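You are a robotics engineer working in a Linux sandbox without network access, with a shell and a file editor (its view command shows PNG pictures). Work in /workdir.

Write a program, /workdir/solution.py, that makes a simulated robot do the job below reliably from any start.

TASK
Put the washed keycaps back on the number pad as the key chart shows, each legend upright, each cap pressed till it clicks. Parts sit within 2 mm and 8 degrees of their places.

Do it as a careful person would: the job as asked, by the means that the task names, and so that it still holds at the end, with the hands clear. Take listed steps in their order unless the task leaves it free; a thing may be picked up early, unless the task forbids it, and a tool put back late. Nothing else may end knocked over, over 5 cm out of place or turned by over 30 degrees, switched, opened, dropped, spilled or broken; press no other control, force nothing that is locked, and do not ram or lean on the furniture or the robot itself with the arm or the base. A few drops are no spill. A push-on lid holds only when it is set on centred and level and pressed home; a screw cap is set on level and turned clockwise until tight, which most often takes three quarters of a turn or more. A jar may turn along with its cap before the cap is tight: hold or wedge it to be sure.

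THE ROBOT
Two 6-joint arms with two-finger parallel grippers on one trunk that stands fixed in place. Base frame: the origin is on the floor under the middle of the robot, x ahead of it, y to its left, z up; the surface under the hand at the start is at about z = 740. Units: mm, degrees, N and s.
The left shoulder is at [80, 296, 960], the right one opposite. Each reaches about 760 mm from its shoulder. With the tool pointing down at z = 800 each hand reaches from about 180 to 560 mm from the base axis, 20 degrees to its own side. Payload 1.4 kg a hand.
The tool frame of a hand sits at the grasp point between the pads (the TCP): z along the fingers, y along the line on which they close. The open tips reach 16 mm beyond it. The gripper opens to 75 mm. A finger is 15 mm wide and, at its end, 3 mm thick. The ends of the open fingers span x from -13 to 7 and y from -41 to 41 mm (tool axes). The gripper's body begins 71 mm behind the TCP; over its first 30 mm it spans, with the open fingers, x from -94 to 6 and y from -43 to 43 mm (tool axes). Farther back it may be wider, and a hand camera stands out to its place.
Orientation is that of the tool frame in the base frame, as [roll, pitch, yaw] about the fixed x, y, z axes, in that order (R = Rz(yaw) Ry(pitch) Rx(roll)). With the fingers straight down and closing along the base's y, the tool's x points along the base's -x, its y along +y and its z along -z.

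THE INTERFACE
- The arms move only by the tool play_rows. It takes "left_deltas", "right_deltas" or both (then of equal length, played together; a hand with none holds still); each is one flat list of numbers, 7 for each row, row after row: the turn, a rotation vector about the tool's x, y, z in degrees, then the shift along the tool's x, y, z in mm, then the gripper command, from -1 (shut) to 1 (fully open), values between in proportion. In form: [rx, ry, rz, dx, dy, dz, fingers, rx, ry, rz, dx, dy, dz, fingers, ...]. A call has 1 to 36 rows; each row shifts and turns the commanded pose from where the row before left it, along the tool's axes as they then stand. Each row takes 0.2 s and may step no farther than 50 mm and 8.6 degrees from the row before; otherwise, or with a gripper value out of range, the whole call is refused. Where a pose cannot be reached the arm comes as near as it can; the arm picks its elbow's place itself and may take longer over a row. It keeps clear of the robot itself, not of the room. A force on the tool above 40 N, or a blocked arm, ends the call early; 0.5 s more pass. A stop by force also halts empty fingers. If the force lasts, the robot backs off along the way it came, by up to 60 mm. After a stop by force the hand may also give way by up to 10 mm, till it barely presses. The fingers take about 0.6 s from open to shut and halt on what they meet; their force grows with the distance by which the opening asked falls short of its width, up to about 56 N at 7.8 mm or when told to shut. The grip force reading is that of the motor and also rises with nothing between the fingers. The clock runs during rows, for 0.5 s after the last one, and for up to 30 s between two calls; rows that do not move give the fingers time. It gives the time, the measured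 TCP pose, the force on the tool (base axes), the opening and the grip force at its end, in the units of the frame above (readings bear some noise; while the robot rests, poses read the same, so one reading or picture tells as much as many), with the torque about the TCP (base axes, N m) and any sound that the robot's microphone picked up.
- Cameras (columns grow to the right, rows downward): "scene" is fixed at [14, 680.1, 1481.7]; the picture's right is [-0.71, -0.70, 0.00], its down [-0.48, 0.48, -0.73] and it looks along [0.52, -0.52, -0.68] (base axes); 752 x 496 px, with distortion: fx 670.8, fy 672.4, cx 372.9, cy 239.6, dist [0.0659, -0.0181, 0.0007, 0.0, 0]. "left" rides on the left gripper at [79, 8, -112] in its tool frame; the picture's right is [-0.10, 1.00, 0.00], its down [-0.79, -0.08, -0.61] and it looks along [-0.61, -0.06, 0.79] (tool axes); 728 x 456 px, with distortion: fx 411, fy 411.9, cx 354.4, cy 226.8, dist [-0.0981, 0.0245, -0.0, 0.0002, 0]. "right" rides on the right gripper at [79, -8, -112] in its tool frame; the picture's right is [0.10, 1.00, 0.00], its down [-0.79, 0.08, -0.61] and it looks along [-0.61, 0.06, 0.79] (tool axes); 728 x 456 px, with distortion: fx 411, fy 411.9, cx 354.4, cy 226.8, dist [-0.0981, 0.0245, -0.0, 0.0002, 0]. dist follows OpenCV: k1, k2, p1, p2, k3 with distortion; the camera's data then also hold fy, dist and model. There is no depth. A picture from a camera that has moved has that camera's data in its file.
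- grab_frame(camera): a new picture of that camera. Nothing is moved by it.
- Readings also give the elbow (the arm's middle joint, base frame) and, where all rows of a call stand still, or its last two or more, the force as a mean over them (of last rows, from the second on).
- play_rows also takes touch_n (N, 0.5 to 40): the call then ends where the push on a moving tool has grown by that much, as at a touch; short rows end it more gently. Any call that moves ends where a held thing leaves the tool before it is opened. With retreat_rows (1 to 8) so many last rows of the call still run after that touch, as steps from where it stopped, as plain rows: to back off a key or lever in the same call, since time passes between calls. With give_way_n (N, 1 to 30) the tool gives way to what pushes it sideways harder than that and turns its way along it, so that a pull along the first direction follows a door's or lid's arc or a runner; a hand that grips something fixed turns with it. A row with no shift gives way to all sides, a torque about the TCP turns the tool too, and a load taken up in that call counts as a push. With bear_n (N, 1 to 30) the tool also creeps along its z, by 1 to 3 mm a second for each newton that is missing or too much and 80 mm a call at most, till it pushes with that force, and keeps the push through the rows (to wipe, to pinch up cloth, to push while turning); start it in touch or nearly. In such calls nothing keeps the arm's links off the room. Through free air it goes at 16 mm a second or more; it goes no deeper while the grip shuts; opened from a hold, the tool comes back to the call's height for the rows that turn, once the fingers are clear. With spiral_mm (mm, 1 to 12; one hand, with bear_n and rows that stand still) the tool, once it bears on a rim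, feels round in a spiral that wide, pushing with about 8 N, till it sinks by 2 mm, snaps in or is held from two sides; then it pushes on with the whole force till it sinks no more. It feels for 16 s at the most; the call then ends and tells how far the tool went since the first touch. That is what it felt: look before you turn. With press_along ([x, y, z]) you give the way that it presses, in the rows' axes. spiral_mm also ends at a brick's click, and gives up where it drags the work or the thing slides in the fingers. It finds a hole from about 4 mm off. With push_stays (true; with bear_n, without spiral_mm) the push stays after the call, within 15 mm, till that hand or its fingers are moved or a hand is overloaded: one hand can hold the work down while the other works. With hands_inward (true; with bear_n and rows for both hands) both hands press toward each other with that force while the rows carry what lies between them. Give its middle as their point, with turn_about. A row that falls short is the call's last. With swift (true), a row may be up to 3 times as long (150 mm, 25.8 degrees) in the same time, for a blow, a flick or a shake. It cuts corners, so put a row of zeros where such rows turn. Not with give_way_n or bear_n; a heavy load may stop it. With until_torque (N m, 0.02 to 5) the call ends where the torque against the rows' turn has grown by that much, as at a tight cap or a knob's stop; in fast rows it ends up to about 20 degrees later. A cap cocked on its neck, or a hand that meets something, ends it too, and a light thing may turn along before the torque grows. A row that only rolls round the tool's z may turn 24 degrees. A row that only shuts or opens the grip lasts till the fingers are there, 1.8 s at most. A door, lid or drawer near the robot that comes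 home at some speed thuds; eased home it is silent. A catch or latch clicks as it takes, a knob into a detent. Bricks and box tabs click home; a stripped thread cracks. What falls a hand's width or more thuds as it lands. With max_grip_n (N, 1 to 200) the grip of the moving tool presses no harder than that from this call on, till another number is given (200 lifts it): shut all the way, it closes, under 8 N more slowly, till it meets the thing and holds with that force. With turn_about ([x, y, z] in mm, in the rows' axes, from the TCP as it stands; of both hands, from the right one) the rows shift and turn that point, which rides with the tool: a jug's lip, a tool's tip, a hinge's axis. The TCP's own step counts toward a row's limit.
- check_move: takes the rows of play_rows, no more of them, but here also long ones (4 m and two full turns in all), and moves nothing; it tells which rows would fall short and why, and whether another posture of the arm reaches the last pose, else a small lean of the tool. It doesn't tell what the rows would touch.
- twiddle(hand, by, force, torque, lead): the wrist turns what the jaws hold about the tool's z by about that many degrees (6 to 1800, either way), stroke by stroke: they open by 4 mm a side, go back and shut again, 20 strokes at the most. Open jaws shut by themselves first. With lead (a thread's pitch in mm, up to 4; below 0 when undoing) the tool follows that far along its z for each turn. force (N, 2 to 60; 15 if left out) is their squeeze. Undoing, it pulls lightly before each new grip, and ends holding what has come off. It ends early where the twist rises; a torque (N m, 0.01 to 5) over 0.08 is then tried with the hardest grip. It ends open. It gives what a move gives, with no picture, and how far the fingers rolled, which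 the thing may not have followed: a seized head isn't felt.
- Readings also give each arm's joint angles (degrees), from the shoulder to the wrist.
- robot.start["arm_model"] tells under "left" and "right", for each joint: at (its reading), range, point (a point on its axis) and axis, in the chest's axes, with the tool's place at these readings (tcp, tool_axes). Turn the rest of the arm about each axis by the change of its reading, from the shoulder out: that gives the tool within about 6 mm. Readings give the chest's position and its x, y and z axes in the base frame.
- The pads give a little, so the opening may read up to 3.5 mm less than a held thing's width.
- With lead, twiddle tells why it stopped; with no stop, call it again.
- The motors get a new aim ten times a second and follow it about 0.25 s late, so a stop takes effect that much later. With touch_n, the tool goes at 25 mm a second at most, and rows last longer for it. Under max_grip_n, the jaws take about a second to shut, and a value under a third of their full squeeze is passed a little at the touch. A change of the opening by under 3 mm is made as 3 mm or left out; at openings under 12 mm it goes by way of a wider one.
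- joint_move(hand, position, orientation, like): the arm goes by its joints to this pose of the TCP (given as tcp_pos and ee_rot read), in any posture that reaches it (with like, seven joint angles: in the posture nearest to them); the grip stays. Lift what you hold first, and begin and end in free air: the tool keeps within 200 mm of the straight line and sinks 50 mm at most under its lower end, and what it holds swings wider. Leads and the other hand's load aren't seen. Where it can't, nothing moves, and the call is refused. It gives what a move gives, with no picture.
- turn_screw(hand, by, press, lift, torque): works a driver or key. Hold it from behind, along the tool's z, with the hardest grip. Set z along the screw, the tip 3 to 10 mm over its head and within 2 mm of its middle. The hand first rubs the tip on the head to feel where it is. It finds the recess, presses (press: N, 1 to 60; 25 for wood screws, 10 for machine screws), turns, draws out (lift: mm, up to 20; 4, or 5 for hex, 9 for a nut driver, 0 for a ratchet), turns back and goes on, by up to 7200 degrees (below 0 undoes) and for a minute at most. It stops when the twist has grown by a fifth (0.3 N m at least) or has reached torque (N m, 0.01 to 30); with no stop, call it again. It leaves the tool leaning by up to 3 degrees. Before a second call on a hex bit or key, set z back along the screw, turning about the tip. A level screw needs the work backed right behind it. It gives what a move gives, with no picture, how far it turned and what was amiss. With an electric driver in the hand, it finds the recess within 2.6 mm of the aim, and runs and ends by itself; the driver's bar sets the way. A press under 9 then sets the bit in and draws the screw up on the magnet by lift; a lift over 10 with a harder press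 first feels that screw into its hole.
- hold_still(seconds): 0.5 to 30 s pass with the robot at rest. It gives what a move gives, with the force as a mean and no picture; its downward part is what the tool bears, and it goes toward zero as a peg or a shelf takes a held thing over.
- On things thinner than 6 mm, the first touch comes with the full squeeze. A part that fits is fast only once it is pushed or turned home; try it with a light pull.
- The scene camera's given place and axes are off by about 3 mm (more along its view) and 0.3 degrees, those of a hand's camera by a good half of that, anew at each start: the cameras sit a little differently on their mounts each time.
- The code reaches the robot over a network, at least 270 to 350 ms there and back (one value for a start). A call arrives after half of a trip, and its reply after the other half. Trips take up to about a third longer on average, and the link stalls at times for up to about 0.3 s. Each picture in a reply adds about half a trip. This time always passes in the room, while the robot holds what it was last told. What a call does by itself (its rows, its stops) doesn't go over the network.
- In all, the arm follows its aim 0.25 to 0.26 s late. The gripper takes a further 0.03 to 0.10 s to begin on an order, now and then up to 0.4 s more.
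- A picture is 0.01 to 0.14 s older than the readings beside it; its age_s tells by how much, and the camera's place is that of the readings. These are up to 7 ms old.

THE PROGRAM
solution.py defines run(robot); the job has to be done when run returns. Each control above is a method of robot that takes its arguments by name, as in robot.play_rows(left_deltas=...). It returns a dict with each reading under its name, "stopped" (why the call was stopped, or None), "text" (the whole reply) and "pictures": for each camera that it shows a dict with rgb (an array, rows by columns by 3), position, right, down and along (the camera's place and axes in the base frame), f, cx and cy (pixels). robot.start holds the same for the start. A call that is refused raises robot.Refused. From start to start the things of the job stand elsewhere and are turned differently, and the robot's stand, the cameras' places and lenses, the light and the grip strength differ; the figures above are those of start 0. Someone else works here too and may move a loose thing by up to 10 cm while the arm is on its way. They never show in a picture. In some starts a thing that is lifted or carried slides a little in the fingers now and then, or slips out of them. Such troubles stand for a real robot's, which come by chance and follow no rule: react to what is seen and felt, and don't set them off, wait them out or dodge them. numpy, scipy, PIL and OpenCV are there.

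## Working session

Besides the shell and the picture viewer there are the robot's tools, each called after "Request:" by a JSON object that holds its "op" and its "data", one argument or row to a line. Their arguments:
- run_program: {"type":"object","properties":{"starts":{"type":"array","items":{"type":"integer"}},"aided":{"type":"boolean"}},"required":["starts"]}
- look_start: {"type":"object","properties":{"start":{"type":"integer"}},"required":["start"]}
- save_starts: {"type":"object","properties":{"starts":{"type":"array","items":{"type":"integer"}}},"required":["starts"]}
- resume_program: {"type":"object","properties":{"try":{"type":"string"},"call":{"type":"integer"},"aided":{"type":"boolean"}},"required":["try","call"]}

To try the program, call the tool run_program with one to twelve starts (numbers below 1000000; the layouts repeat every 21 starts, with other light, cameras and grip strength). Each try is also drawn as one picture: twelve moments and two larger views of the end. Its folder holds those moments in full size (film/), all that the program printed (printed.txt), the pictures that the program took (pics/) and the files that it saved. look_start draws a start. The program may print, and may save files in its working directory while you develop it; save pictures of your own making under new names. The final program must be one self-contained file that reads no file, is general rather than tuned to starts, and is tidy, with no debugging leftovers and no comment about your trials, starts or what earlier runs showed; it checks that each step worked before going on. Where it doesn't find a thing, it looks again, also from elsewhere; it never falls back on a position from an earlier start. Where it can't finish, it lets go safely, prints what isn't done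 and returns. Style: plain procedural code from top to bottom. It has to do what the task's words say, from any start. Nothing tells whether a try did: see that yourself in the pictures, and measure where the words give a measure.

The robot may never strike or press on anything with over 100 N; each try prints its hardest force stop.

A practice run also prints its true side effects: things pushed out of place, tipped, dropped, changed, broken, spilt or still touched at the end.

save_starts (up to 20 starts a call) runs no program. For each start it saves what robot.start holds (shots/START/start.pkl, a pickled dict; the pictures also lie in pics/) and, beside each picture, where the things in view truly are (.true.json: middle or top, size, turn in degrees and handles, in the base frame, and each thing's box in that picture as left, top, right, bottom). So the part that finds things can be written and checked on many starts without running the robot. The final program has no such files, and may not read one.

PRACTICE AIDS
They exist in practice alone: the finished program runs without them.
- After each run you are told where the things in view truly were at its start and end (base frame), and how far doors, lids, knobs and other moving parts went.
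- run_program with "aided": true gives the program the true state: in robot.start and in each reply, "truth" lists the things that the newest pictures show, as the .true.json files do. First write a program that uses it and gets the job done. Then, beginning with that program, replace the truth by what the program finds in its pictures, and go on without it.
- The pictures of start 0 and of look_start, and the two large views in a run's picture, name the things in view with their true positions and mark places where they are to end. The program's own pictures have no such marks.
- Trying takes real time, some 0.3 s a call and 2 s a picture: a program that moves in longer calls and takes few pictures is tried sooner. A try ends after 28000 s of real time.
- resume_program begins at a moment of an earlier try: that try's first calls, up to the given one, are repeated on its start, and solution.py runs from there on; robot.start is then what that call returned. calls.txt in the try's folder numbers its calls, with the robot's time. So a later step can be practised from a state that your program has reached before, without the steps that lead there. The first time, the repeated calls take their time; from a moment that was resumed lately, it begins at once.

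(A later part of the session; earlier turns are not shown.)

```bash
cd /workdir; ls; cmp solution.py dev/final_056.py && echo same; wc -l src/*; ls runs | tail -5
```

```text
dev
final.py
pics
runs
shots
solution.py
src
start0
same
  149 src/a_geom.py
  220 src/b_edges.py
  260 src/c_motion.py
  167 src/d_see.py
   82 src/e_legend.py
  321 src/f_world.py
  283 src/g_plan.py
  467 src/h_act.py
   43 src/i_run.py
   77 src/z_dev.py
 2069 total
057_start4
057_start6
057_start7
057_start8
057_start9
```

```bash
cd /workdir; cat src/f_world.py
```

```text
# ---------------------------------------------------------------- keeping track of the things

CELL = 2.5
MAP = np.dstack(np.meshgrid(np.arange(50, 950, CELL), np.arange(-600, 750, CELL), TABLE_Z, indexing="ij"))
COARSE = MAP[::6, ::6]


def in_view(picture, points, hidden=None):
    """The share of these points, given in the camera's frame, that the picture shows."""
    shown = np.ones(picture["rgb"].shape[:2]) if hidden is None else ~hidden
    return sampled(picture, shown, points.reshape(1, -1, 3)).mean()


def see_pad(hand, picture, front):
    """Fit the pad where it is expected or, failing that, wherever it is. Gives its pose in the camera's frame."""
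    model, T = pad_model(S.seated), inv(camera_pose(hand)) @ pad_pose()
    least = 0.66 - 0.009 * len(S.seated) - 0.05 * (S.mislaid is not None)
    good = lambda seen: seen.share > least and seen.count > 150
    if S.pad_found:
        shown = in_view(picture, apply(T, [seat(key)[:3, 3] for key in KEYS]), outline_mask(picture, joined(front)[0]))
        if shown < 0.3 or T[2, 3] > 420:
            return None
        seen = fit(picture, slid(picture, T, model, front, 30), model, front, (3, 3, 3, 8, 8, 8))
        print("      pad %.2f %d shown %.1f" % (seen.share, seen.count, shown), difference(camera_pose(hand) @ seen.T, pad_pose()))  #DEV
        if good(seen):
            S.doubt[PAD_STATE, PAD_STATE] += np.diag(np.square([0.3, 0.3, 0.15]))
            learn(hand, seen, on_pad=True)
            return seen.T
        if seen.share > 0.45 or seen.points < 300 or not is_steep(T):
            return None
        S.pad_found = False
    seen = search_pad(hand, picture, front)
    print("      search %.2f %d" % (seen.share, seen.count), six(camera_pose(hand) @ seen.T))  #DEV
    if not good(seen):
        return None
    T = camera_pose(hand) @ seen.T
    S.state[PAD_STATE], S.pad_found = (T[0, 3], T[1, 3], yaw_of(T)), True
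    S.doubt[PAD_STATE, PAD_STATE] += np.diag(np.square([50, 50, 20]))
    learn(hand, seen, on_pad=True)
    return seen.T


def add_reading(cap, picture, T, hidden):
    """Read the legend of a cap that stands at T in the camera's frame, if its top is in plain view."""
    face = apply(T, [(x, y, CAP_HEIGHT) for x in (-5, 0, 5) for y in (-5, 0, 5)])
    doubt = read_legend(top_face(picture, T, cap.kind), cap.kind) if in_view(picture, face, hidden) > 0.99 else None
    if doubt is not None:
        total = np.minimum(cap.doubt, 0.75 * UNLIKELY) + doubt
        cap.doubt, cap.read = total - total.min(), True


def model_of(cap, T):
    return placed(T, cap_model(cap.kind, cap.roll))


def gap(A, B):
    return norm((A - B)[:2, 3])


def forget(cap):
    S.caps = [other for other in S.caps if other is not cap]


def is_listed(cap):
    return any(other is cap for other in S.caps)


def lose(cap, T):
    """Forget a cap, and mark the mat around T for a new search."""
    print("   LOSE", cap.key, cap.roll, T[:3, 3])  #DEV
    forget(cap)
    if cap.read or cap.roll:
        S.unknown[norm(COARSE[..., :2] - T[:2, 3], axis=2) < 130] = 3


def is_steep(T):
    """Does the camera look down steeply on what stands at T in its frame?"""
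    return -T[:3, 2] @ T[:3, 3] > 0.65 * norm(T[:3, 3])


def is_on_pad(T):
    return S.pad_found and (abs(apply(inv(pad_pose()), T[:3, 3])[:2] - (5, 0)) < (64, 48)).all()


def new_cap(kind, roll, T):
    doubt = np.array([[10.0 * (colour_of(key) != colour_of(kind))] * 4 for key in KEYS])
    return SimpleNamespace(kind=kind, roll=roll, T=T, doubt=doubt, key=None, seen=None,
                           read=False, steep=False, distance=np.inf)


def note_cap(hand, picture, seen, cap, hidden):
    """Enter a fitted cap in the list of loose caps; cap is the entry that it is thought to belong to."""
    T, distance = camera_pose(hand) @ seen.T, norm(seen.T[:3, 3]) + (0 if seen.whole else 300)
    twist = lambda: wrap(yaw_of(T) - yaw_of(cap.T), symmetry(cap.kind, cap.roll))
    if cap is not None and ((seen.kind, seen.roll) != (cap.kind, cap.roll) or abs(twist()) > 20):
        if distance > max(cap.distance, 220):
            return
        forget(cap)
    if not is_listed(cap):
        cap = new_cap(seen.kind, seen.roll, T)
        S.caps.append(cap)
    yaw = yaw_of(cap.T) + twist()
    if distance < cap.distance + 60 or distance < 220:
        cap.T, cap.distance = flat(*T[:2, 3], yaw), distance
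    cap.seen, cap.steep = seen.T @ flat(0, 0, yaw - yaw_of(T), 0), cap.steep or distance < 260 and is_steep(seen.T)
    if seen.share > 0.6 and not cap.roll:
        add_reading(cap, picture, cap.seen, hidden)


def follow_cap(picture, to_camera, cap, front):
    """Fit a listed cap where it is expected, if that is near and in view."""
    T, model = to_camera @ cap.T, cap_model(cap.kind, cap.roll)
    if T[2, 3] > 250 or in_view(picture, apply(T, model[0])) < 0.7:
        return None
    others = front + [model_of(other, to_camera @ other.T) for other in S.caps
                      if other is not cap and norm(other.T - cap.T) < 60]
    seen = fit_cap(picture, slid(picture, T, model, others, 18), cap.kind, cap.roll, others, (1.5, 1.5, 6, 4, 4, 4))
    seen.whole, seen.cap = True, cap
    trusted = cap.read or cap.roll and not is_steep(T)
    least = 0.4 if cap.roll and cap.steep else 0.6 if trusted else 0.85
    return seen if seen.count > 25 and seen.share > least else None


def see_caps(hand, picture, front):
    """Follow the listed caps, find those that are new in the picture, and drop entries that are bare or double."""
    to_camera, hidden = inv(camera_pose(hand)), outline_mask(picture, joined(front)[0])
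    followed = []
    for cap in sorted(S.caps, key=lambda cap: (not cap.read, cap.distance)):
        cap.seen, seen = None, follow_cap(picture, to_camera, cap, front)
        if seen is not None and any(norm((seen.T - other.T)[:3, 3]) < 13 for other in followed):
            forget(cap)
        elif seen is not None:
            followed.append(seen)
    found = find_caps(hand, picture, front + [model_of(seen, seen.T) for seen in followed])
    for seen in followed + found:
        if seen.whole and seen.share > 0.75 and not seen.roll:
            learn(hand, seen)
    for seen in followed:
        note_cap(hand, picture, seen, seen.cap, hidden)
    to_camera = inv(camera_pose(hand))
    for seen in found:
        T = camera_pose(hand) @ seen.T
        near = [cap for cap in S.caps if gap(cap.T, T) < (22 if cap.seen is None else 13)]
        if all(cap.seen is None for cap in near) and not is_on_pad(T):
            note_cap(hand, picture, seen, min(near, key=lambda cap: gap(cap.T, T), default=None), hidden)
    bare, around = ~picture["things"] & ~hidden, block((0, 0), 7, 4, 0, CAP_HEIGHT)
    for cap in [cap for cap in S.caps if cap.seen is None]:
        doubled = any(other.seen is not None and gap(cap.T, other.T) < 32
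                      and other.distance < max(cap.distance + 60, 380) for other in S.caps)
        if doubled or in_view(picture, apply(to_camera @ cap.T, around), ~bare) > 0.95:
            lose(cap, cap.T)
    points = apply(to_camera, MAP)
    S.bare |= (sampled(picture, bare, points) > 0.99) & (points[..., 2] < 600)


def felt_height(hand, cap):
    """How high on its tapered sides the fingers hold the cap, by how far they have closed."""
    extra = extra_size(cap.kind)[abs(cap.grip[:2, 1]).argmax()]
    return (17.95 + 2 * extra - S.reading[hand + "_width"] - 0.016 * S.reading[hand + "_finger_force"]) / 0.4


def squared(grip):
    """The grip after the shut fingers have centred the cap and turned its sides parallel to their faces."""
    twist = np.degrees(np.arctan2(-grip[0, 1], grip[1, 1]))
    R, tip = turn((0, 0, -wrap(twist, 90))) @ grip[:3, :3], apply(grip, TIP)
    tip[abs(R[:2, 1]).argmax()] = 0
    return frame(R, tip - R @ TIP)


def see_held(hand, picture, cap, others):
    """Check by its legend that the held cap has not moved; if it has, or is newly gripped, measure how it is held."""
    i, quarter = divmod(cap.doubt.argmin(), 4)
    mark = lambda T: legend_shift(top_face(picture, T, cap.kind), KEYS[i], quarter, 0.3)
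    cap.seen = T = inv(cap.grip @ S.mount[hand])
    if cap.roll or cap.mark is not None and norm(mark(T) - cap.mark) < 0.6:
        print("      held", S.match, "w", S.reading[hand + "_width"])  #DEV
        return
    print("      moved?", mark(T), S.match[0], cap.mark, "tip", apply(cap.grip, TIP), "felt %.1f" % felt_height(hand, cap))  #DEV
    spread = (2.5, 2.5, 2.5, 1.2, 1.2, 1.2) if cap.mark is None else (6, 6, 6, 2, 2, 2)
    seen = fit_cap(picture, slid(picture, T, cap_model(cap.kind), others, 15), cap.kind, UPRIGHT, others, spread)
    slope = -seen.T[:3, 2] @ seen.T[:3, 3] / norm(seen.T[:3, 3])
    excess = felt_height(hand, cap) - apply(inv(S.mount[hand] @ seen.T), TIP)[2]
    grip = squared(inv(S.mount[hand] @ farther(seen.T, excess * slope / (slope ** 2 + 0.18))))
    cap.seen = inv(grip @ S.mount[hand])
    print("      REFIT %.2f %d" % (seen.share, seen.count), "turn", six(cap.grip @ S.mount[hand] @ cap.seen)[:3], "tip", apply(inv(S.mount[hand] @ cap.seen), TIP), "excess %.1f" % excess, mark(cap.seen), S.match[0])  #DEV
    if seen.share > 0.55 and abs(excess) < 2.2 and norm(mark(cap.seen)) < 2.1:
        cap.grip, cap.mark = grip, mark(cap.seen)
    else:
        cap.seen = None


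def note_way_up(cap):
    """Two legends differ from their half turn only by lying a hair to the left, which shows between the fingers."""
    if cap.key in SAME_BOTH_WAYS and cap.mark is not None:
        doubt, closing = cap.doubt[KEYS.index(cap.key)], cap.grip[:2, 1]
        left = turn((0, 0, 90 * doubt.argmin()))[:2, 1]
        doubt[doubt.argmin() - 2] += 300 * np.clip(left @ closing * (cap.mark @ closing), -0.15, 0.15)
        print("  WAY UP", cap.key, cap.mark, closing, doubt)  #DEV


def look(hand):
    """Take a picture and bring all that is known up to date."""
    picture = snapshot(hand)
    if S.reading[hand + "_width"] > 70:
        calibrate(hand, picture)
    front = [own_gripper(hand)]
    held = [] if S.held is None else [model_of(S.held, inv(S.held.grip @ S.mount[hand]))]
    S.pad_seen = see_pad(hand, picture, front + held)
    if S.pad_found:
        T = inv(camera_pose(hand)) @ pad_pose() if S.pad_seen is None else S.pad_seen
        front.append(placed(T, pad_model(S.seated)))
    if held:
        see_held(hand, picture, S.held, front)
    see_caps(hand, picture, front + held)
    name_caps()
    return picture


def name_caps():
    """Give each loose upright cap the key that fits best with all the legends read."""
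    for cap in S.caps:
        cap.key = None
    caps = [cap for cap in S.caps if not cap.roll and (cap.read or cap.distance < 420)]
    keys = [key for key in KEYS if key not in S.seated and (S.held is None or key != S.held.key)]
    if caps and keys:
        doubts = [[cap.doubt[KEYS.index(key)].min() + cap.distance / 200 + 3 * (not cap.read) for key in keys]
                  for cap in caps]
        for i, j in zip(*linear_sum_assignment(doubts)):
            caps[i].key = keys[j]


def stem_shows(picture, key):
    points = apply(S.pad_seen @ seat(key), [[(x, y, 0) for x in (-1, 0, 1) for y in (-1, 0, 1)]])
    red, green, blue = sampled(picture, picture["rgb"], points).mean((0, 1))
    return red > 1.5 * green and blue > 0.7 * green


def sits_on_stem(picture, key):
    """Does the key's legend stand upright in its place on the pad?"""
    face = top_face(picture, S.pad_seen @ seat(key), key)
    return norm(legend_shift(face, key, least=0.55)) < 2 and not stem_shows(picture, key)


def upright_turns(cap):
    """The turns about its own axis after which the cap's frame may point to the top of its legend."""
    doubt = np.zeros(4) if cap.key is None else cap.doubt[KEYS.index(cap.key)]
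    return [90 * quarter for quarter in np.argsort(doubt) if doubt[quarter] < doubt.min() + 6]


def is_sure(cap):
    """Have the readings settled both which key the cap is and which way up?"""
    others = [cap.doubt[i].min() for i, key in enumerate(KEYS) if key != cap.key and key not in S.seated]
    turns = upright_turns(cap)
    return (cap.doubt[KEYS.index(cap.key)].min() + 12 < min(others, default=UNLIKELY)
            and (len(turns) == 1 or cap.key in SAME_BOTH_WAYS))


# ---------------------------------------------------------------- finding a cap that has fallen on the pad

QUADS = np.array([(0, 1, 5, 4), (1, 2, 6, 5), (2, 3, 7, 6), (3, 0, 4, 7), (4, 5, 6, 7), (3, 2, 1, 0)])
MAKERS_NAME = block((58.7, 13.7), (5, 22.5), (5, 22.5), 15, 15.3)[None], np.array([FINGER])


def cap_surface(kind, count):
    """Points spread over a cap's faces, from its middle, and the area that each stands for as an outward vector."""
    faces = (cap_corners(kind) - (0, 0, CAP_HEIGHT / 2))[QUADS]
    u, v = (np.array(list(product(range(count), repeat=2))).T + 0.5) / count
    points = np.einsum("kn,fkc->fnc", np.array([(1 - u) * (1 - v), u * (1 - v), u * v, (1 - u) * v]), faces)
    areas = np.cross(faces[:, 2] - faces[:, 0], faces[:, 3] - faces[:, 1]) / 2 / count ** 2
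    return points.reshape(-1, 3), np.repeat(areas, count ** 2, axis=0)


def tones(rgb):
    """Colours as two hues and a brightness, each in units of its usual scatter."""
    return (np.log(rgb + 3) @ np.array([(1, -1, 0), (0, -1, 1), (1, 1, 1)]).T / (0.04, 0.035, 1)).astype(np.float32)


def stray_signs(hand, picture, kind):
    """For each pixel: does it look more like such a cap than like what should be there, and how far away is that?"""
    seen = tones(cv2.GaussianBlur(picture["rgb"], (0, 0), 0.7))
    models = [placed(S.pad_seen, pad_model(S.seated)), placed(S.pad_seen, MAKERS_NAME), own_gripper(hand)]
    solids, colours = joined(models + [model_of(cap, cap.seen) for cap in S.caps if cap.seen is not None])
    depth, solid, _ = cast(solids, rays(picture, np.indices(seen.shape[:2])[::-1].reshape(2, -1).T))
    drawn, due = np.r_[colours, MAT][solid].reshape(seen.shape[:2]), np.zeros_like(seen)
    for colour in np.unique(drawn):
        due[drawn == colour] = np.median(seen[drawn == colour], axis=0)
    mean = cv2.GaussianBlur(due, (0, 0), 1.2)
    scatter = 1 + cv2.GaussianBlur(due ** 2, (0, 0), 1.2) - mean ** 2
    odds = (seen - mean) ** 2 / scatter + np.log(scatter) - (seen - tones(0.85 * COLOURS[colour_of(kind)])) ** 2
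    wide = cv2.morphologyEx(picture["things"].astype(np.uint8), cv2.MORPH_OPEN, np.ones((55, 55), np.uint8)) > 0
    odds = np.clip(odds.sum(2) / 4, -1, 1) * ~((drawn == FINGER) | (drawn == MAT) & wide)
    return SimpleNamespace(picture=picture, T=S.pad_seen, signs=np.dstack([odds, depth.reshape(drawn.shape)]))


def stray_support(views, guesses, surface):
    """For each guess of a cap's pose on the pad: the area of its faces that the views bear out."""
    R, support = Rotation.from_rotvec(guesses[:, :3], degrees=True).as_matrix().transpose(0, 2, 1), 0
    for view in views:
        points, areas = apply(view.T, surface[0] @ R + guesses[:, None, 3:]), surface[1] @ R @ view.T[:3, :3].T
        facing = np.maximum(-(areas * points).sum(2) / norm(points, axis=2), 0)
        odds, depth = sampled(view.picture, view.signs, points).transpose(2, 0, 1)
        support += (facing * odds * (points[..., 2] < depth + 2)).sum(1) / len(views)
    off_pad = np.maximum(abs(guesses[:, 3:5] - (5, 0)) - (58, 43), 0)
    return support - (off_pad ** 2).sum(1) - ((guesses[:, 5] - 28) / 2.5) ** 2


def find_stray(views, kind):
    """The pose of the middle of a cap that lies anyhow on the pad, by a narrowing random search; None if none does."""
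    random, rough, fine = np.random.default_rng(0), cap_surface(kind, 3), cap_surface(kind, 5)
    guesses = np.array([(0, 0, 0, *at) for at in product(range(-62, 72, 4), range(-52, 53, 4), (24, 32, 42))], float)
    middle = guesses[stray_support(views, guesses, rough).argmax(), 3:]
    guesses = np.c_[Rotation.random(1500, random).as_rotvec(degrees=True), random.normal(middle, 2, (1500, 3))]
    for size, count in zip(np.geomspace(1, 0.15, 12), np.geomspace(250, 10, 12).astype(int)):
        support = stray_support(views, guesses, fine)
        best = guesses[np.argsort(-support)[:count]]
        guesses = np.r_[best, random.normal(random.choice(best, 800), size * np.array([12, 12, 12, 1.5, 1.5, 1.5]))]
    print("  stray", len(views), "support %.0f" % support.max(), best[0], true_of_key(kind) and apply(inv(pad_pose()), true_of_key(kind)[0][0]))  #DEV
    S.support = support.max(), pose(best[0])  #DEV
    return pose(best[0]) if support.max() > 90 + 10 * extra_size(kind).max() else None
```

```bash
cd /workdir; cat src/h_act.py
```

```text
# ---------------------------------------------------------------- searching the table

def search_area():
    radius = np.min([norm((COARSE - arm_base(hand))[..., :2], axis=2) for hand in HANDS], axis=0)
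    return 1.0 * ((radius < 760) & (COARSE[..., 0] > 220) & (abs(COARSE[..., 1] - 80) < 500))


def survey_views():
    """Poses from which to look over the table, and how well each shows each part of it."""
    views = []
    for hand in HANDS:
        picture, mount = S.robot.start["pictures"][hand], pose(MOUNT[hand])
        shown = ~outline_mask(picture, apply(inv(mount), gripper_model(75)[0]), 15)
        shown = np.pad(shown[20:-20, 20:-20], 20)
        for inward in range(-24, 41, 8):
            for radius, tilt in ((280, -15), (400, -5), (485, 14), (500, 28)):
                T = over_table(hand, -inward if hand == "left" else inward, radius, tilt, 115)
                points = apply(inv(T @ mount), COARSE)
                sharpness = np.clip((470 - norm(points, axis=2)) / 200, 0, 1)
                views.append(SimpleNamespace(hand=hand, T=T, shows=sampled(picture, shown, points) * sharpness))
    return views


def views_in_reach():
    return [view for view in S.views if strain(view.hand, view.T) < np.inf]


def look_from(view):
    travel(view.hand, view.T, 75)
    look(view.hand)
    S.unknown *= 1 - 0.85 * view.shows


def look_at(hand, place):
    """Look from where this hand sees a place on the table best."""
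    near = norm(COARSE[..., :2] - place, axis=2) < 90
    look_from(max((view for view in views_in_reach() if view.hand == hand), key=lambda view: view.shows[near].sum()))


def explore():
    """Look where most is still unknown; False if no view would show much."""
    def worth(view):
        return (view.shows * S.unknown).sum() * (0.6 if view.hand in S.parked else 1)

    view = max(views_in_reach(), key=lambda view: worth(view) / (800 + norm((view.T - S.read[view.hand])[:3, 3])))
    print("EXPLORE", view.hand, view.T[:3, 3], "worth %.0f" % worth(view), "caps", len(S.caps))  #DEV
    if worth(view) < 12:
        return False
    look_from(view)
    return True


def find_pad():
    """Look for the pad: first where it was last seen, or else in the middle of the table."""
    place = pad_pose()[:2, 3] if S.state[PAD_STATE].any() else COARSE[S.unknown > 0][:, :2].mean(0)
    look_at("left", place)
    S.unknown[norm(COARSE[..., :2] - place, axis=2) < 200] += 0 if S.pad_found else 1
    while not S.pad_found and explore():
        pass


def look_closely(place, hands=HANDS, swing=0):
    hand, T = close_view(place, hands, swing)
    if hand is None:
        return None
    travel(hand, T, 75)
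    return look(hand)


def view_pad(hand, swing=0):
    """Look at the whole pad from above. Gives the picture if the pad was found in it."""
    picture = look_closely(pad_pose()[:3, 3], [hand], swing)
    return None if S.pad_seen is None else picture


def find_caps_missing():
    while sum(cap.distance < 450 for cap in S.caps) < len(KEYS) - len(S.seated) and explore():
        pass


def survey():
    """Find the pad, with both hands' cameras."""
    find_pad()
    for hand in HANDS if S.pad_found else ():
        view_pad(hand)


# ---------------------------------------------------------------- handling a cap

def holding(hand):
    """Is the cap still between the fingers? If not, lift them clear and have it looked for."""
    if S.held is not None and (S.reading[hand + "_width"] < 9 or "left the tool" in S.reading["text"]):
        print("   DROPPED", S.held.key, true_of_key(S.held.key))  #DEV
        S.held.T = tool_pose(hand) @ shift(*TIP)
        S.mislaid, S.held = S.held, None
        lose(S.mislaid, S.mislaid.T)
        rise(hand, 25)
    return S.held is not None


def hover_over(cap, grasp):
    """Look at a cap from just above until it is clear how to take it. Gives that grasp."""
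    for _ in range(3):
        print("  hover", cap.key, grasp.hand, grasp.turned, grasp.tilt, "cost %.1f" % grasp.cost, cap.T[:2, 3], "yaw %.0f" % yaw_of(cap.T), cap.roll, grasp.release)  #DEV
        S.tries[cap.key, grasp.hand, grasp.turned, grasp.tilt] += 1
        travel(grasp.hand, shift(0, 0, 32) @ cap.T @ grasp.grip, wide_opening(cap, grasp.turned))
        key, turns = cap.key, set(upright_turns(cap))
        look(grasp.hand)
        if is_listed(cap) and cap.seen is None and not cap.roll:
            lose(cap, cap.T)
        if not is_listed(cap) or cap.key != key:
            return None
        if turns == set(upright_turns(cap)) and easiest(cap, cap.T, obstacles(3, cap), [grasp]):
            return grasp
        grasp = best_grasp(cap)
        if grasp is None:
            break
    return None


def is_held_high(cap):
    """Is the cap held level and so high on its sides that the fingers will fit between the keys?"""
    ahead, aside, height = apply(cap.grip, TIP)
    return cap.seen is not None and 7.8 < height < 10.2 and abs(ahead + aside) < 3 and abs(cap.grip[2, 1]) < 0.1


def pick(cap, grasp):
    """Take a cap from the mat, checking in pictures where the fingers stand and then how they hold it."""
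    hand, along, lift, excess = grasp.hand, flat(0, 0, grasp.turned, 0), 0, 0
    opening, aim = wide_opening(cap, grasp.turned), apply(inv(along) @ grasp.grip, TIP)
    tolerance = (1.3, 1.5, 0.6) if grasp.direct else (1.6, 1.8, 1.1)
    for attempt in range(7):
        reach(hand, shift(0, 0, lift - excess) @ cap.T @ grasp.grip, 9, tolerance)
        look(hand)
        if cap.roll and cap.seen is None:
            cap.seen = inv(camera_pose(hand)) @ cap.T
        if not is_listed(cap) or cap.seen is None:
            break
        lift = np.clip((camera_pose(hand) @ cap.seen)[2, 3] - TABLE_Z, -4, 4)
        tip = apply(inv(S.mount[hand] @ cap.seen @ along), TIP)
        twist = wrap(yaw_of(inv(cap.T @ along) @ tool_pose(hand)) - 180)
        print("  at cap", tip - aim, "twist %.1f lift %.1f" % (twist, lift))  #DEV
        miss = np.r_[tip - aim + (0, 0, excess), twist] / ((2, 2.2, 0.9, 4) if grasp.direct else (2.5, 2.7, 1.9, 5))
        if abs(miss).max() > 1 + 0.1 * attempt:
            continue
        if grasp.turned % 90:
            send(hand, [0] * 4, max_grip_n=GENTLE)
        else:
            send(hand, [0], max_grip_n=FIRM)
        if S.reading[hand + "_width"] > 9:
            R = (inv(cap.T @ along) @ tool_pose(hand))[:3, :3]
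            cap.grip, cap.mark = squared(along @ frame(R, tip - R @ TIP)), None
            print("  GRIP h %.1f felt %.1f" % (tip[2], felt_height(hand, cap)), S.reading[hand + "_finger_force"])  #DEV
            see_held(hand, snapshot(hand), cap, [own_gripper(hand)])
            note_way_up(cap)
            if attempt > 4 or cap.roll or (is_held_high(cap) if grasp.direct else felt_height(hand, cap) < 10):
                forget(cap)
                S.held = cap
                break
            excess = np.clip(0.7 * (felt_height(hand, cap) - tip[2]), -1.5, 1.5)
        send(hand, [opening])
    rise(hand, 22)
    if cap.roll and is_listed(cap):
        lose(cap, cap.T)
    return holding(hand)


def let_go(hand, opening):
    send(hand, [min(opening, 75)])
    S.held, S.opening[hand] = None, S.reading[hand + "_width"]
    rise(hand, 30)


def set_down(hand, release=None):
    """Stand the held cap on a free place of the mat, turned for the next grasp; with a new tilt, roll it over."""
    cap = S.held
    for _ in range(3):
        place = set_down_place(cap, hand, cap.grip, obstacles(4), release)[1]
        if place is None:
            place, release = cap.T, None
        print("  set down", cap.key, hand, place[:2, 3], "yaw %.0f" % yaw_of(place), release)  #DEV
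        travel(hand, shift(0, 0, 22) @ place @ rolled(cap, cap.grip, release))
        if not holding(hand):
            return
        look(hand)
        if all(norm((other.T - place)[:2, 3]) > 30 for other in S.caps):
            break
    lower(hand, place @ rolled(cap, cap.grip, release), 6)
    if not holding(hand):
        return
    ease_off(hand)
    let_go(hand, S.reading[hand + "_width"] + 22)
    if cap.roll:
        lose(cap, place)
        look_closely(place[:3, 3])
    else:
        cap.T, cap.distance = place, 200
        S.caps.append(cap)


def rake(cap, way):
    """Draw a cap that is too far out to be gripped nearer, pressing lightly on it with the shut fingers."""
    for height in (45, 30):
        print("  RAKE", cap.key, way.hand, "cost %.1f" % way.cost, cap.T[:2, 3], apply(way.T, TIP), way.T[:3, 2], true_of_key(cap.key))  #DEV
        travel(way.hand, shift(0, 0, height) @ way.T, 0)
        look(way.hand)
        hand, way = way.hand, best_rake(cap) if is_listed(cap) else None
        if way is None or way.hand != hand:
            return
    reach(hand, shift(0, 0, 14) @ way.T, 10, (2, 2, 4))
    lower(hand, way.T, 6)
    steps = [way.way * part - (0, 0, min(8 + 50 * part, 18)) for part in np.linspace(0.06, 1, 13)]
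    play(hand, [joints_for(hand, shift(*step) @ way.T) for step in steps])
    rise(hand, 35)
    lose(cap, cap.T)
    look_closely(cap.T[:3, 3] + way.way)


# ---------------------------------------------------------------- seating a cap

def is_due(key):
    """Each row is filled from the right, because between two seated caps the opening fingers would jam."""
    return all(other in S.seated or S.tries[other] >= MOST_TRIES for other, (row, column) in CHART.items()
               if column < CHART[key][1] and abs(row - CHART[key][0]) < 1)


def can_seat(hand):
    """If the held cap is known for sure and held so that this hand can seat it, turn its frame upright."""
    cap = S.held
    if not (cap.key and is_due(cap.key) and is_held_high(cap) and is_sure(cap) and S.pad_found):
        return False
    for turned in upright_turns(cap):
        grip = flat(0, 0, -turned, 0) @ cap.grip
        if abs(wrap(yaw_of(grip) - 180)) < 20 and strain(hand, pad_pose() @ seat(cap.key) @ grip) < np.inf:
            cap.grip, cap.doubt = grip, np.roll(cap.doubt, -turned // 90, axis=1)
            cap.T, cap.mark = cap.T @ flat(0, 0, turned, 0), turn((0, 0, -turned))[:2, :2] @ cap.mark
            return True
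    return False


def off_seat(hand):
    """How the held cap is turned and shifted from its seat in the last picture."""
    off = six(inv(S.held.grip @ S.mount[hand] @ S.pad_seen @ seat(S.held.key)))
    print("  off seat", off, "F", S.reading[hand + "_force"], true_of_key(S.held.key))  #DEV
    return off


def sees_pad(hand, pressing=False):
    """Look, and tell whether the pad was found. A pressing arm bends, so nothing is learnt about it then."""
    known = S.state, S.doubt.copy()
    look(hand)
    if pressing:
        S.state, S.doubt = known
    return S.pad_seen is not None


def takes_stem(key, off):
    """Under a light push, has the cap sunk as deep as only its socket allows? Distance is hard to see."""
    ray = inv(S.pad_seen @ seat(key))[:3, 3]
    ray, miss = ray / norm(ray), off[3:] + (0, 0, 2.0)
    return abs(miss @ ray) < 3 and norm(np.cross(miss, ray)) < 1.3


def click(hand):
    """Press harder and harder until a click is heard."""
    for force in (14, 20, 27):
        if not S.clicked and not S.reading["stopped"]:
            push(hand, force)
            print("  pushed", force, S.clicked)  #DEV


def seat_cap(hand):
    """Set the held cap on its stem and press it till it clicks.

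    If it misses, the next descent allows for that. It stays in the hand if it may have been twisted by a neighbour."""
    cap, aim, lead = S.held, np.array([-0.2, 0]), np.array([-0.7, 0])
    above = lambda place, height: pad_pose() @ shift(*place, height) @ seat(cap.key) @ cap.grip
    travel(hand, above(aim, 25))
    mishap(hand)  #DEV
    if holding(hand):
        look(hand)
    S.clicked = False
    for attempt in range(7):
        if not holding(hand) or not can_seat(hand):
            return
        reach(hand, above(aim, 16), 7, (0.8, 0.7, 2))
        off = off_seat(hand) if holding(hand) and sees_pad(hand) else None
        if (off is None or not is_held_high(cap) or norm(off[3:5] - aim) > 1.1 + 0.12 * attempt
                or norm(off[:3]) > 4 + 0.3 * attempt):
            continue
        lower(hand, above(lead, 0), 7, FIRM)
        off = off_seat(hand) if not S.clicked and holding(hand) and sees_pad(hand, pressing=True) else None
        on_stem = off is not None and takes_stem(cap.key, off)
        if on_stem and SKIP_CLICK:  #DEV
            ease_off(hand); let_go(hand, max(S.reading[hand + "_width"], 13) + 3.3)  #DEV
            cap.T, S.mislaid = pad_pose(), cap; S.tries["mislaid"] = 0  #DEV
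            return  #DEV
        if on_stem:
            click(hand)
        ease_off(hand)
        if on_stem or S.clicked:
            let_go(hand, max(S.reading[hand + "_width"], 13) + 3.3)
            cap.T, S.mislaid = pad_pose(), None if S.clicked else cap
            return confirm(hand, cap) if S.clicked else None
        print("  NOT SEATED")  #DEV
        if holding(hand):
            rise(hand, 24)
        if off is None or off[5] > 4:
            return
        lead = lead - np.clip(0.35 * off[3:5], -0.8, 0.8)


def confirm(hand, cap):
    """Check from above that a pressed cap stands on its stem."""
    S.seated.add(cap.key)
    S.silent = S.silent - {cap.key} if S.clicked else S.silent | {cap.key}
    picture = view_pad(hand)
    print("  SEATED", cap.key, picture is not None and sits_on_stem(picture, cap.key), "clicked", S.clicked, S.match, true_of_key(cap.key))  #DEV
    if picture and not (sits_on_stem(picture, cap.key) or S.clicked and not stem_shows(picture, cap.key)):
        S.seated.remove(cap.key)
        S.mislaid = cap


def press_from_above(cap):
    """Click a cap that sits loosely on its stem, with the shut fingers. Off its middle they would only tilt it."""
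    grasp, lead, S.clicked = seating_grasps(cap.key)[0], np.array([-1.2, 0]), False
    hand, pressing = grasp.hand, grip_pose(grasp.tilt, 0, CAP_HEIGHT)
    above = lambda height: pad_pose() @ shift(*lead, height) @ seat(cap.key) @ pressing
    travel(hand, above(22), 0)
    for attempt in range(6):
        for _ in range(2):
            look(hand)
            reach(hand, above(9), 7, (1, 1, 2))
        lower(hand, above(0), 7)
        if sees_pad(hand, pressing=True):
            miss = apply(inv(S.mount[hand] @ S.pad_seen @ seat(cap.key)), TIP)[:2]
            print("  tip at", miss, lead, true_of_key(cap.key))  #DEV
            lead = lead - np.clip(0.6 * miss, -2, 2)
            if norm(miss) < 1.8 + 0.2 * attempt:
                click(hand)
        ease_off(hand)
        rise(hand, 20)
        if S.clicked:
            break
    print("  PRESSED", cap.key, S.clicked, attempt)  #DEV
    confirm(hand, cap)


def pinch_out(cap, pinch, landmark):
    """Take a cap that lies on the pad or hemmed in, aiming by a landmark's pose, and lay it on a free place."""
    hand, relative = pinch.hand, inv(landmark()) @ pinch.T
    print("  PINCH", hand, pinch.yaw, pinch.opening, pinch.note, true_of_key(cap.key))  #DEV
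    S.tries["pinch", pinch.yaw % 180 // 30] += 1
    travel(hand, shift(0, 0, 26) @ pinch.T, pinch.opening)
    for height, tolerance in ((16, 2), (0, 0.8)):
        look(hand)
        reach(hand, shift(0, 0, height) @ landmark() @ relative, 17 - height / 2, (1.5, 1.5, tolerance))
    send(hand, [0] * 4, max_grip_n=GENTLE)
    forget(cap)
    S.held = new_cap(cap.kind, ON_SIDE, landmark())
    S.held.grip, S.held.mark = pinch.grip, None
    if holding(hand):
        rise(hand, 25)
    if holding(hand):
        set_down(hand)


def recover():
    """Deal with a cap that left the hand unseated: on its stem, elsewhere on the pad, or on the mat."""
    cap, views, stray = S.mislaid, [], None
    S.tries["mislaid"] += 1
    for hand, swing in (("left", 0), ("left", -45), ("right", 20), ("left", 30)):
        picture = view_pad(hand, swing) if S.pad_found else None
        if picture is None:
            continue
        loose = [key for key in keys_to_do() if sits_on_stem(picture, key)]
        if loose:
            cap.key, S.mislaid = loose[0], None
            return press_from_above(cap)
        views.append(stray_signs(hand, picture, cap.kind))
        stray = find_stray(views, cap.kind)
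        if stray is None or len(views) == 3:
            break
    S.mislaid, pinch = None, None if stray is None else best_pinch(cap.kind, pad_pose() @ stray)
    if pinch is not None:
        return pinch_out(cap, pinch, pad_pose)
    lose(cap, cap.T)
    look_closely(cap.T[:3, 3])


# ---------------------------------------------------------------- the job

ORDER = (None, "-", "*", "/", "Num", "+", "9", "8", "7", "6", "5", "4", "Enter", "3", "2", "1", ".", "0")
MOST_TRIES = 16


def handle(cap, grasp):
    """Take a cap and seat it; if it cannot be seated yet, stand it on a better place."""
    print("CAP", cap.key, "time %.0f" % S.reading["time_s"], true_of_key(cap.key))  #DEV
    grasp = hover_over(cap, grasp)
    if grasp is not None and pick(cap, grasp) and can_seat(grasp.hand):
        seat_cap(grasp.hand)
    if S.held is not None:
        set_down(grasp.hand, grasp.release)


def free_hemmed_in(cap):
    """The last resort for a cap that leaves no room for a usual grasp. False if there is none for a pinch either."""
    pinch = best_pinch(cap.kind, cap.T @ resting(cap.kind, cap.roll) @ shift(0, 0, CAP_HEIGHT / 2))
    if pinch is not None:
        S.tries[cap.key] += 1
        pinch_out(cap, pinch, lambda: cap.T)
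    return pinch is not None


def move_next_cap():
    """Do the next thing that brings a cap nearer to its stem, tipped caps first. False if nothing can be done."""
    name_caps()
    caps = [cap for cap in S.caps if (cap.key or cap.roll) and S.tries[cap.key] < MOST_TRIES * (1 if cap.key else 3)]
    blocked = []
    for cap in sorted(caps, key=lambda cap: ORDER.index(cap.key)):
        if cap.key and not is_due(cap.key) and all(gap(cap.T, other.T) > 60 for other in blocked):
            continue
        key, grasp = cap.key, best_grasp(cap) if cap.steep or not cap.roll else None
        if grasp is not None:
            handle(cap, grasp)
        elif not cap.steep:
            print("  closer look for", cap.key, cap.roll, cap.T[:2, 3])  #DEV
            look_closely(cap.T[:3, 3])
            cap.steep = True
        elif (way := best_rake(cap)) is not None:
            rake(cap, way)
        else:
            print("  no grasp for", cap.key, cap.roll, cap.T[:2, 3])  #DEV
            blocked.append(cap)
            continue
        S.tries[key] += 1
        return True
    return any(free_hemmed_in(cap) for cap in blocked)


def keys_to_do():
    return [key for key in KEYS if key not in S.seated and S.tries[key] < MOST_TRIES]


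def work():
    """Seat the caps one by one. When none can be taken, search pad and table anew; at last do without those missing."""
    searches = 0
    while keys_to_do():
        checkpoint()  #DEV
        if len(S.seated) >= STOP_AFTER:  #DEV
            break  #DEV
        if not S.pad_found:
            find_pad()
        if S.pad_found and S.mislaid is not None and S.tries["mislaid"] < 25:
            recover()
            continue
        find_caps_missing()
        if S.pad_found and move_next_cap() or explore():
            continue
        searches += 1
        if searches < 3:
            S.unknown, S.mislaid = search_area(), new_cap(keys_to_do()[0], UPRIGHT, pad_pose())
        else:
            S.tries.update({key: MOST_TRIES for key in keys_to_do() if is_due(key)})
```

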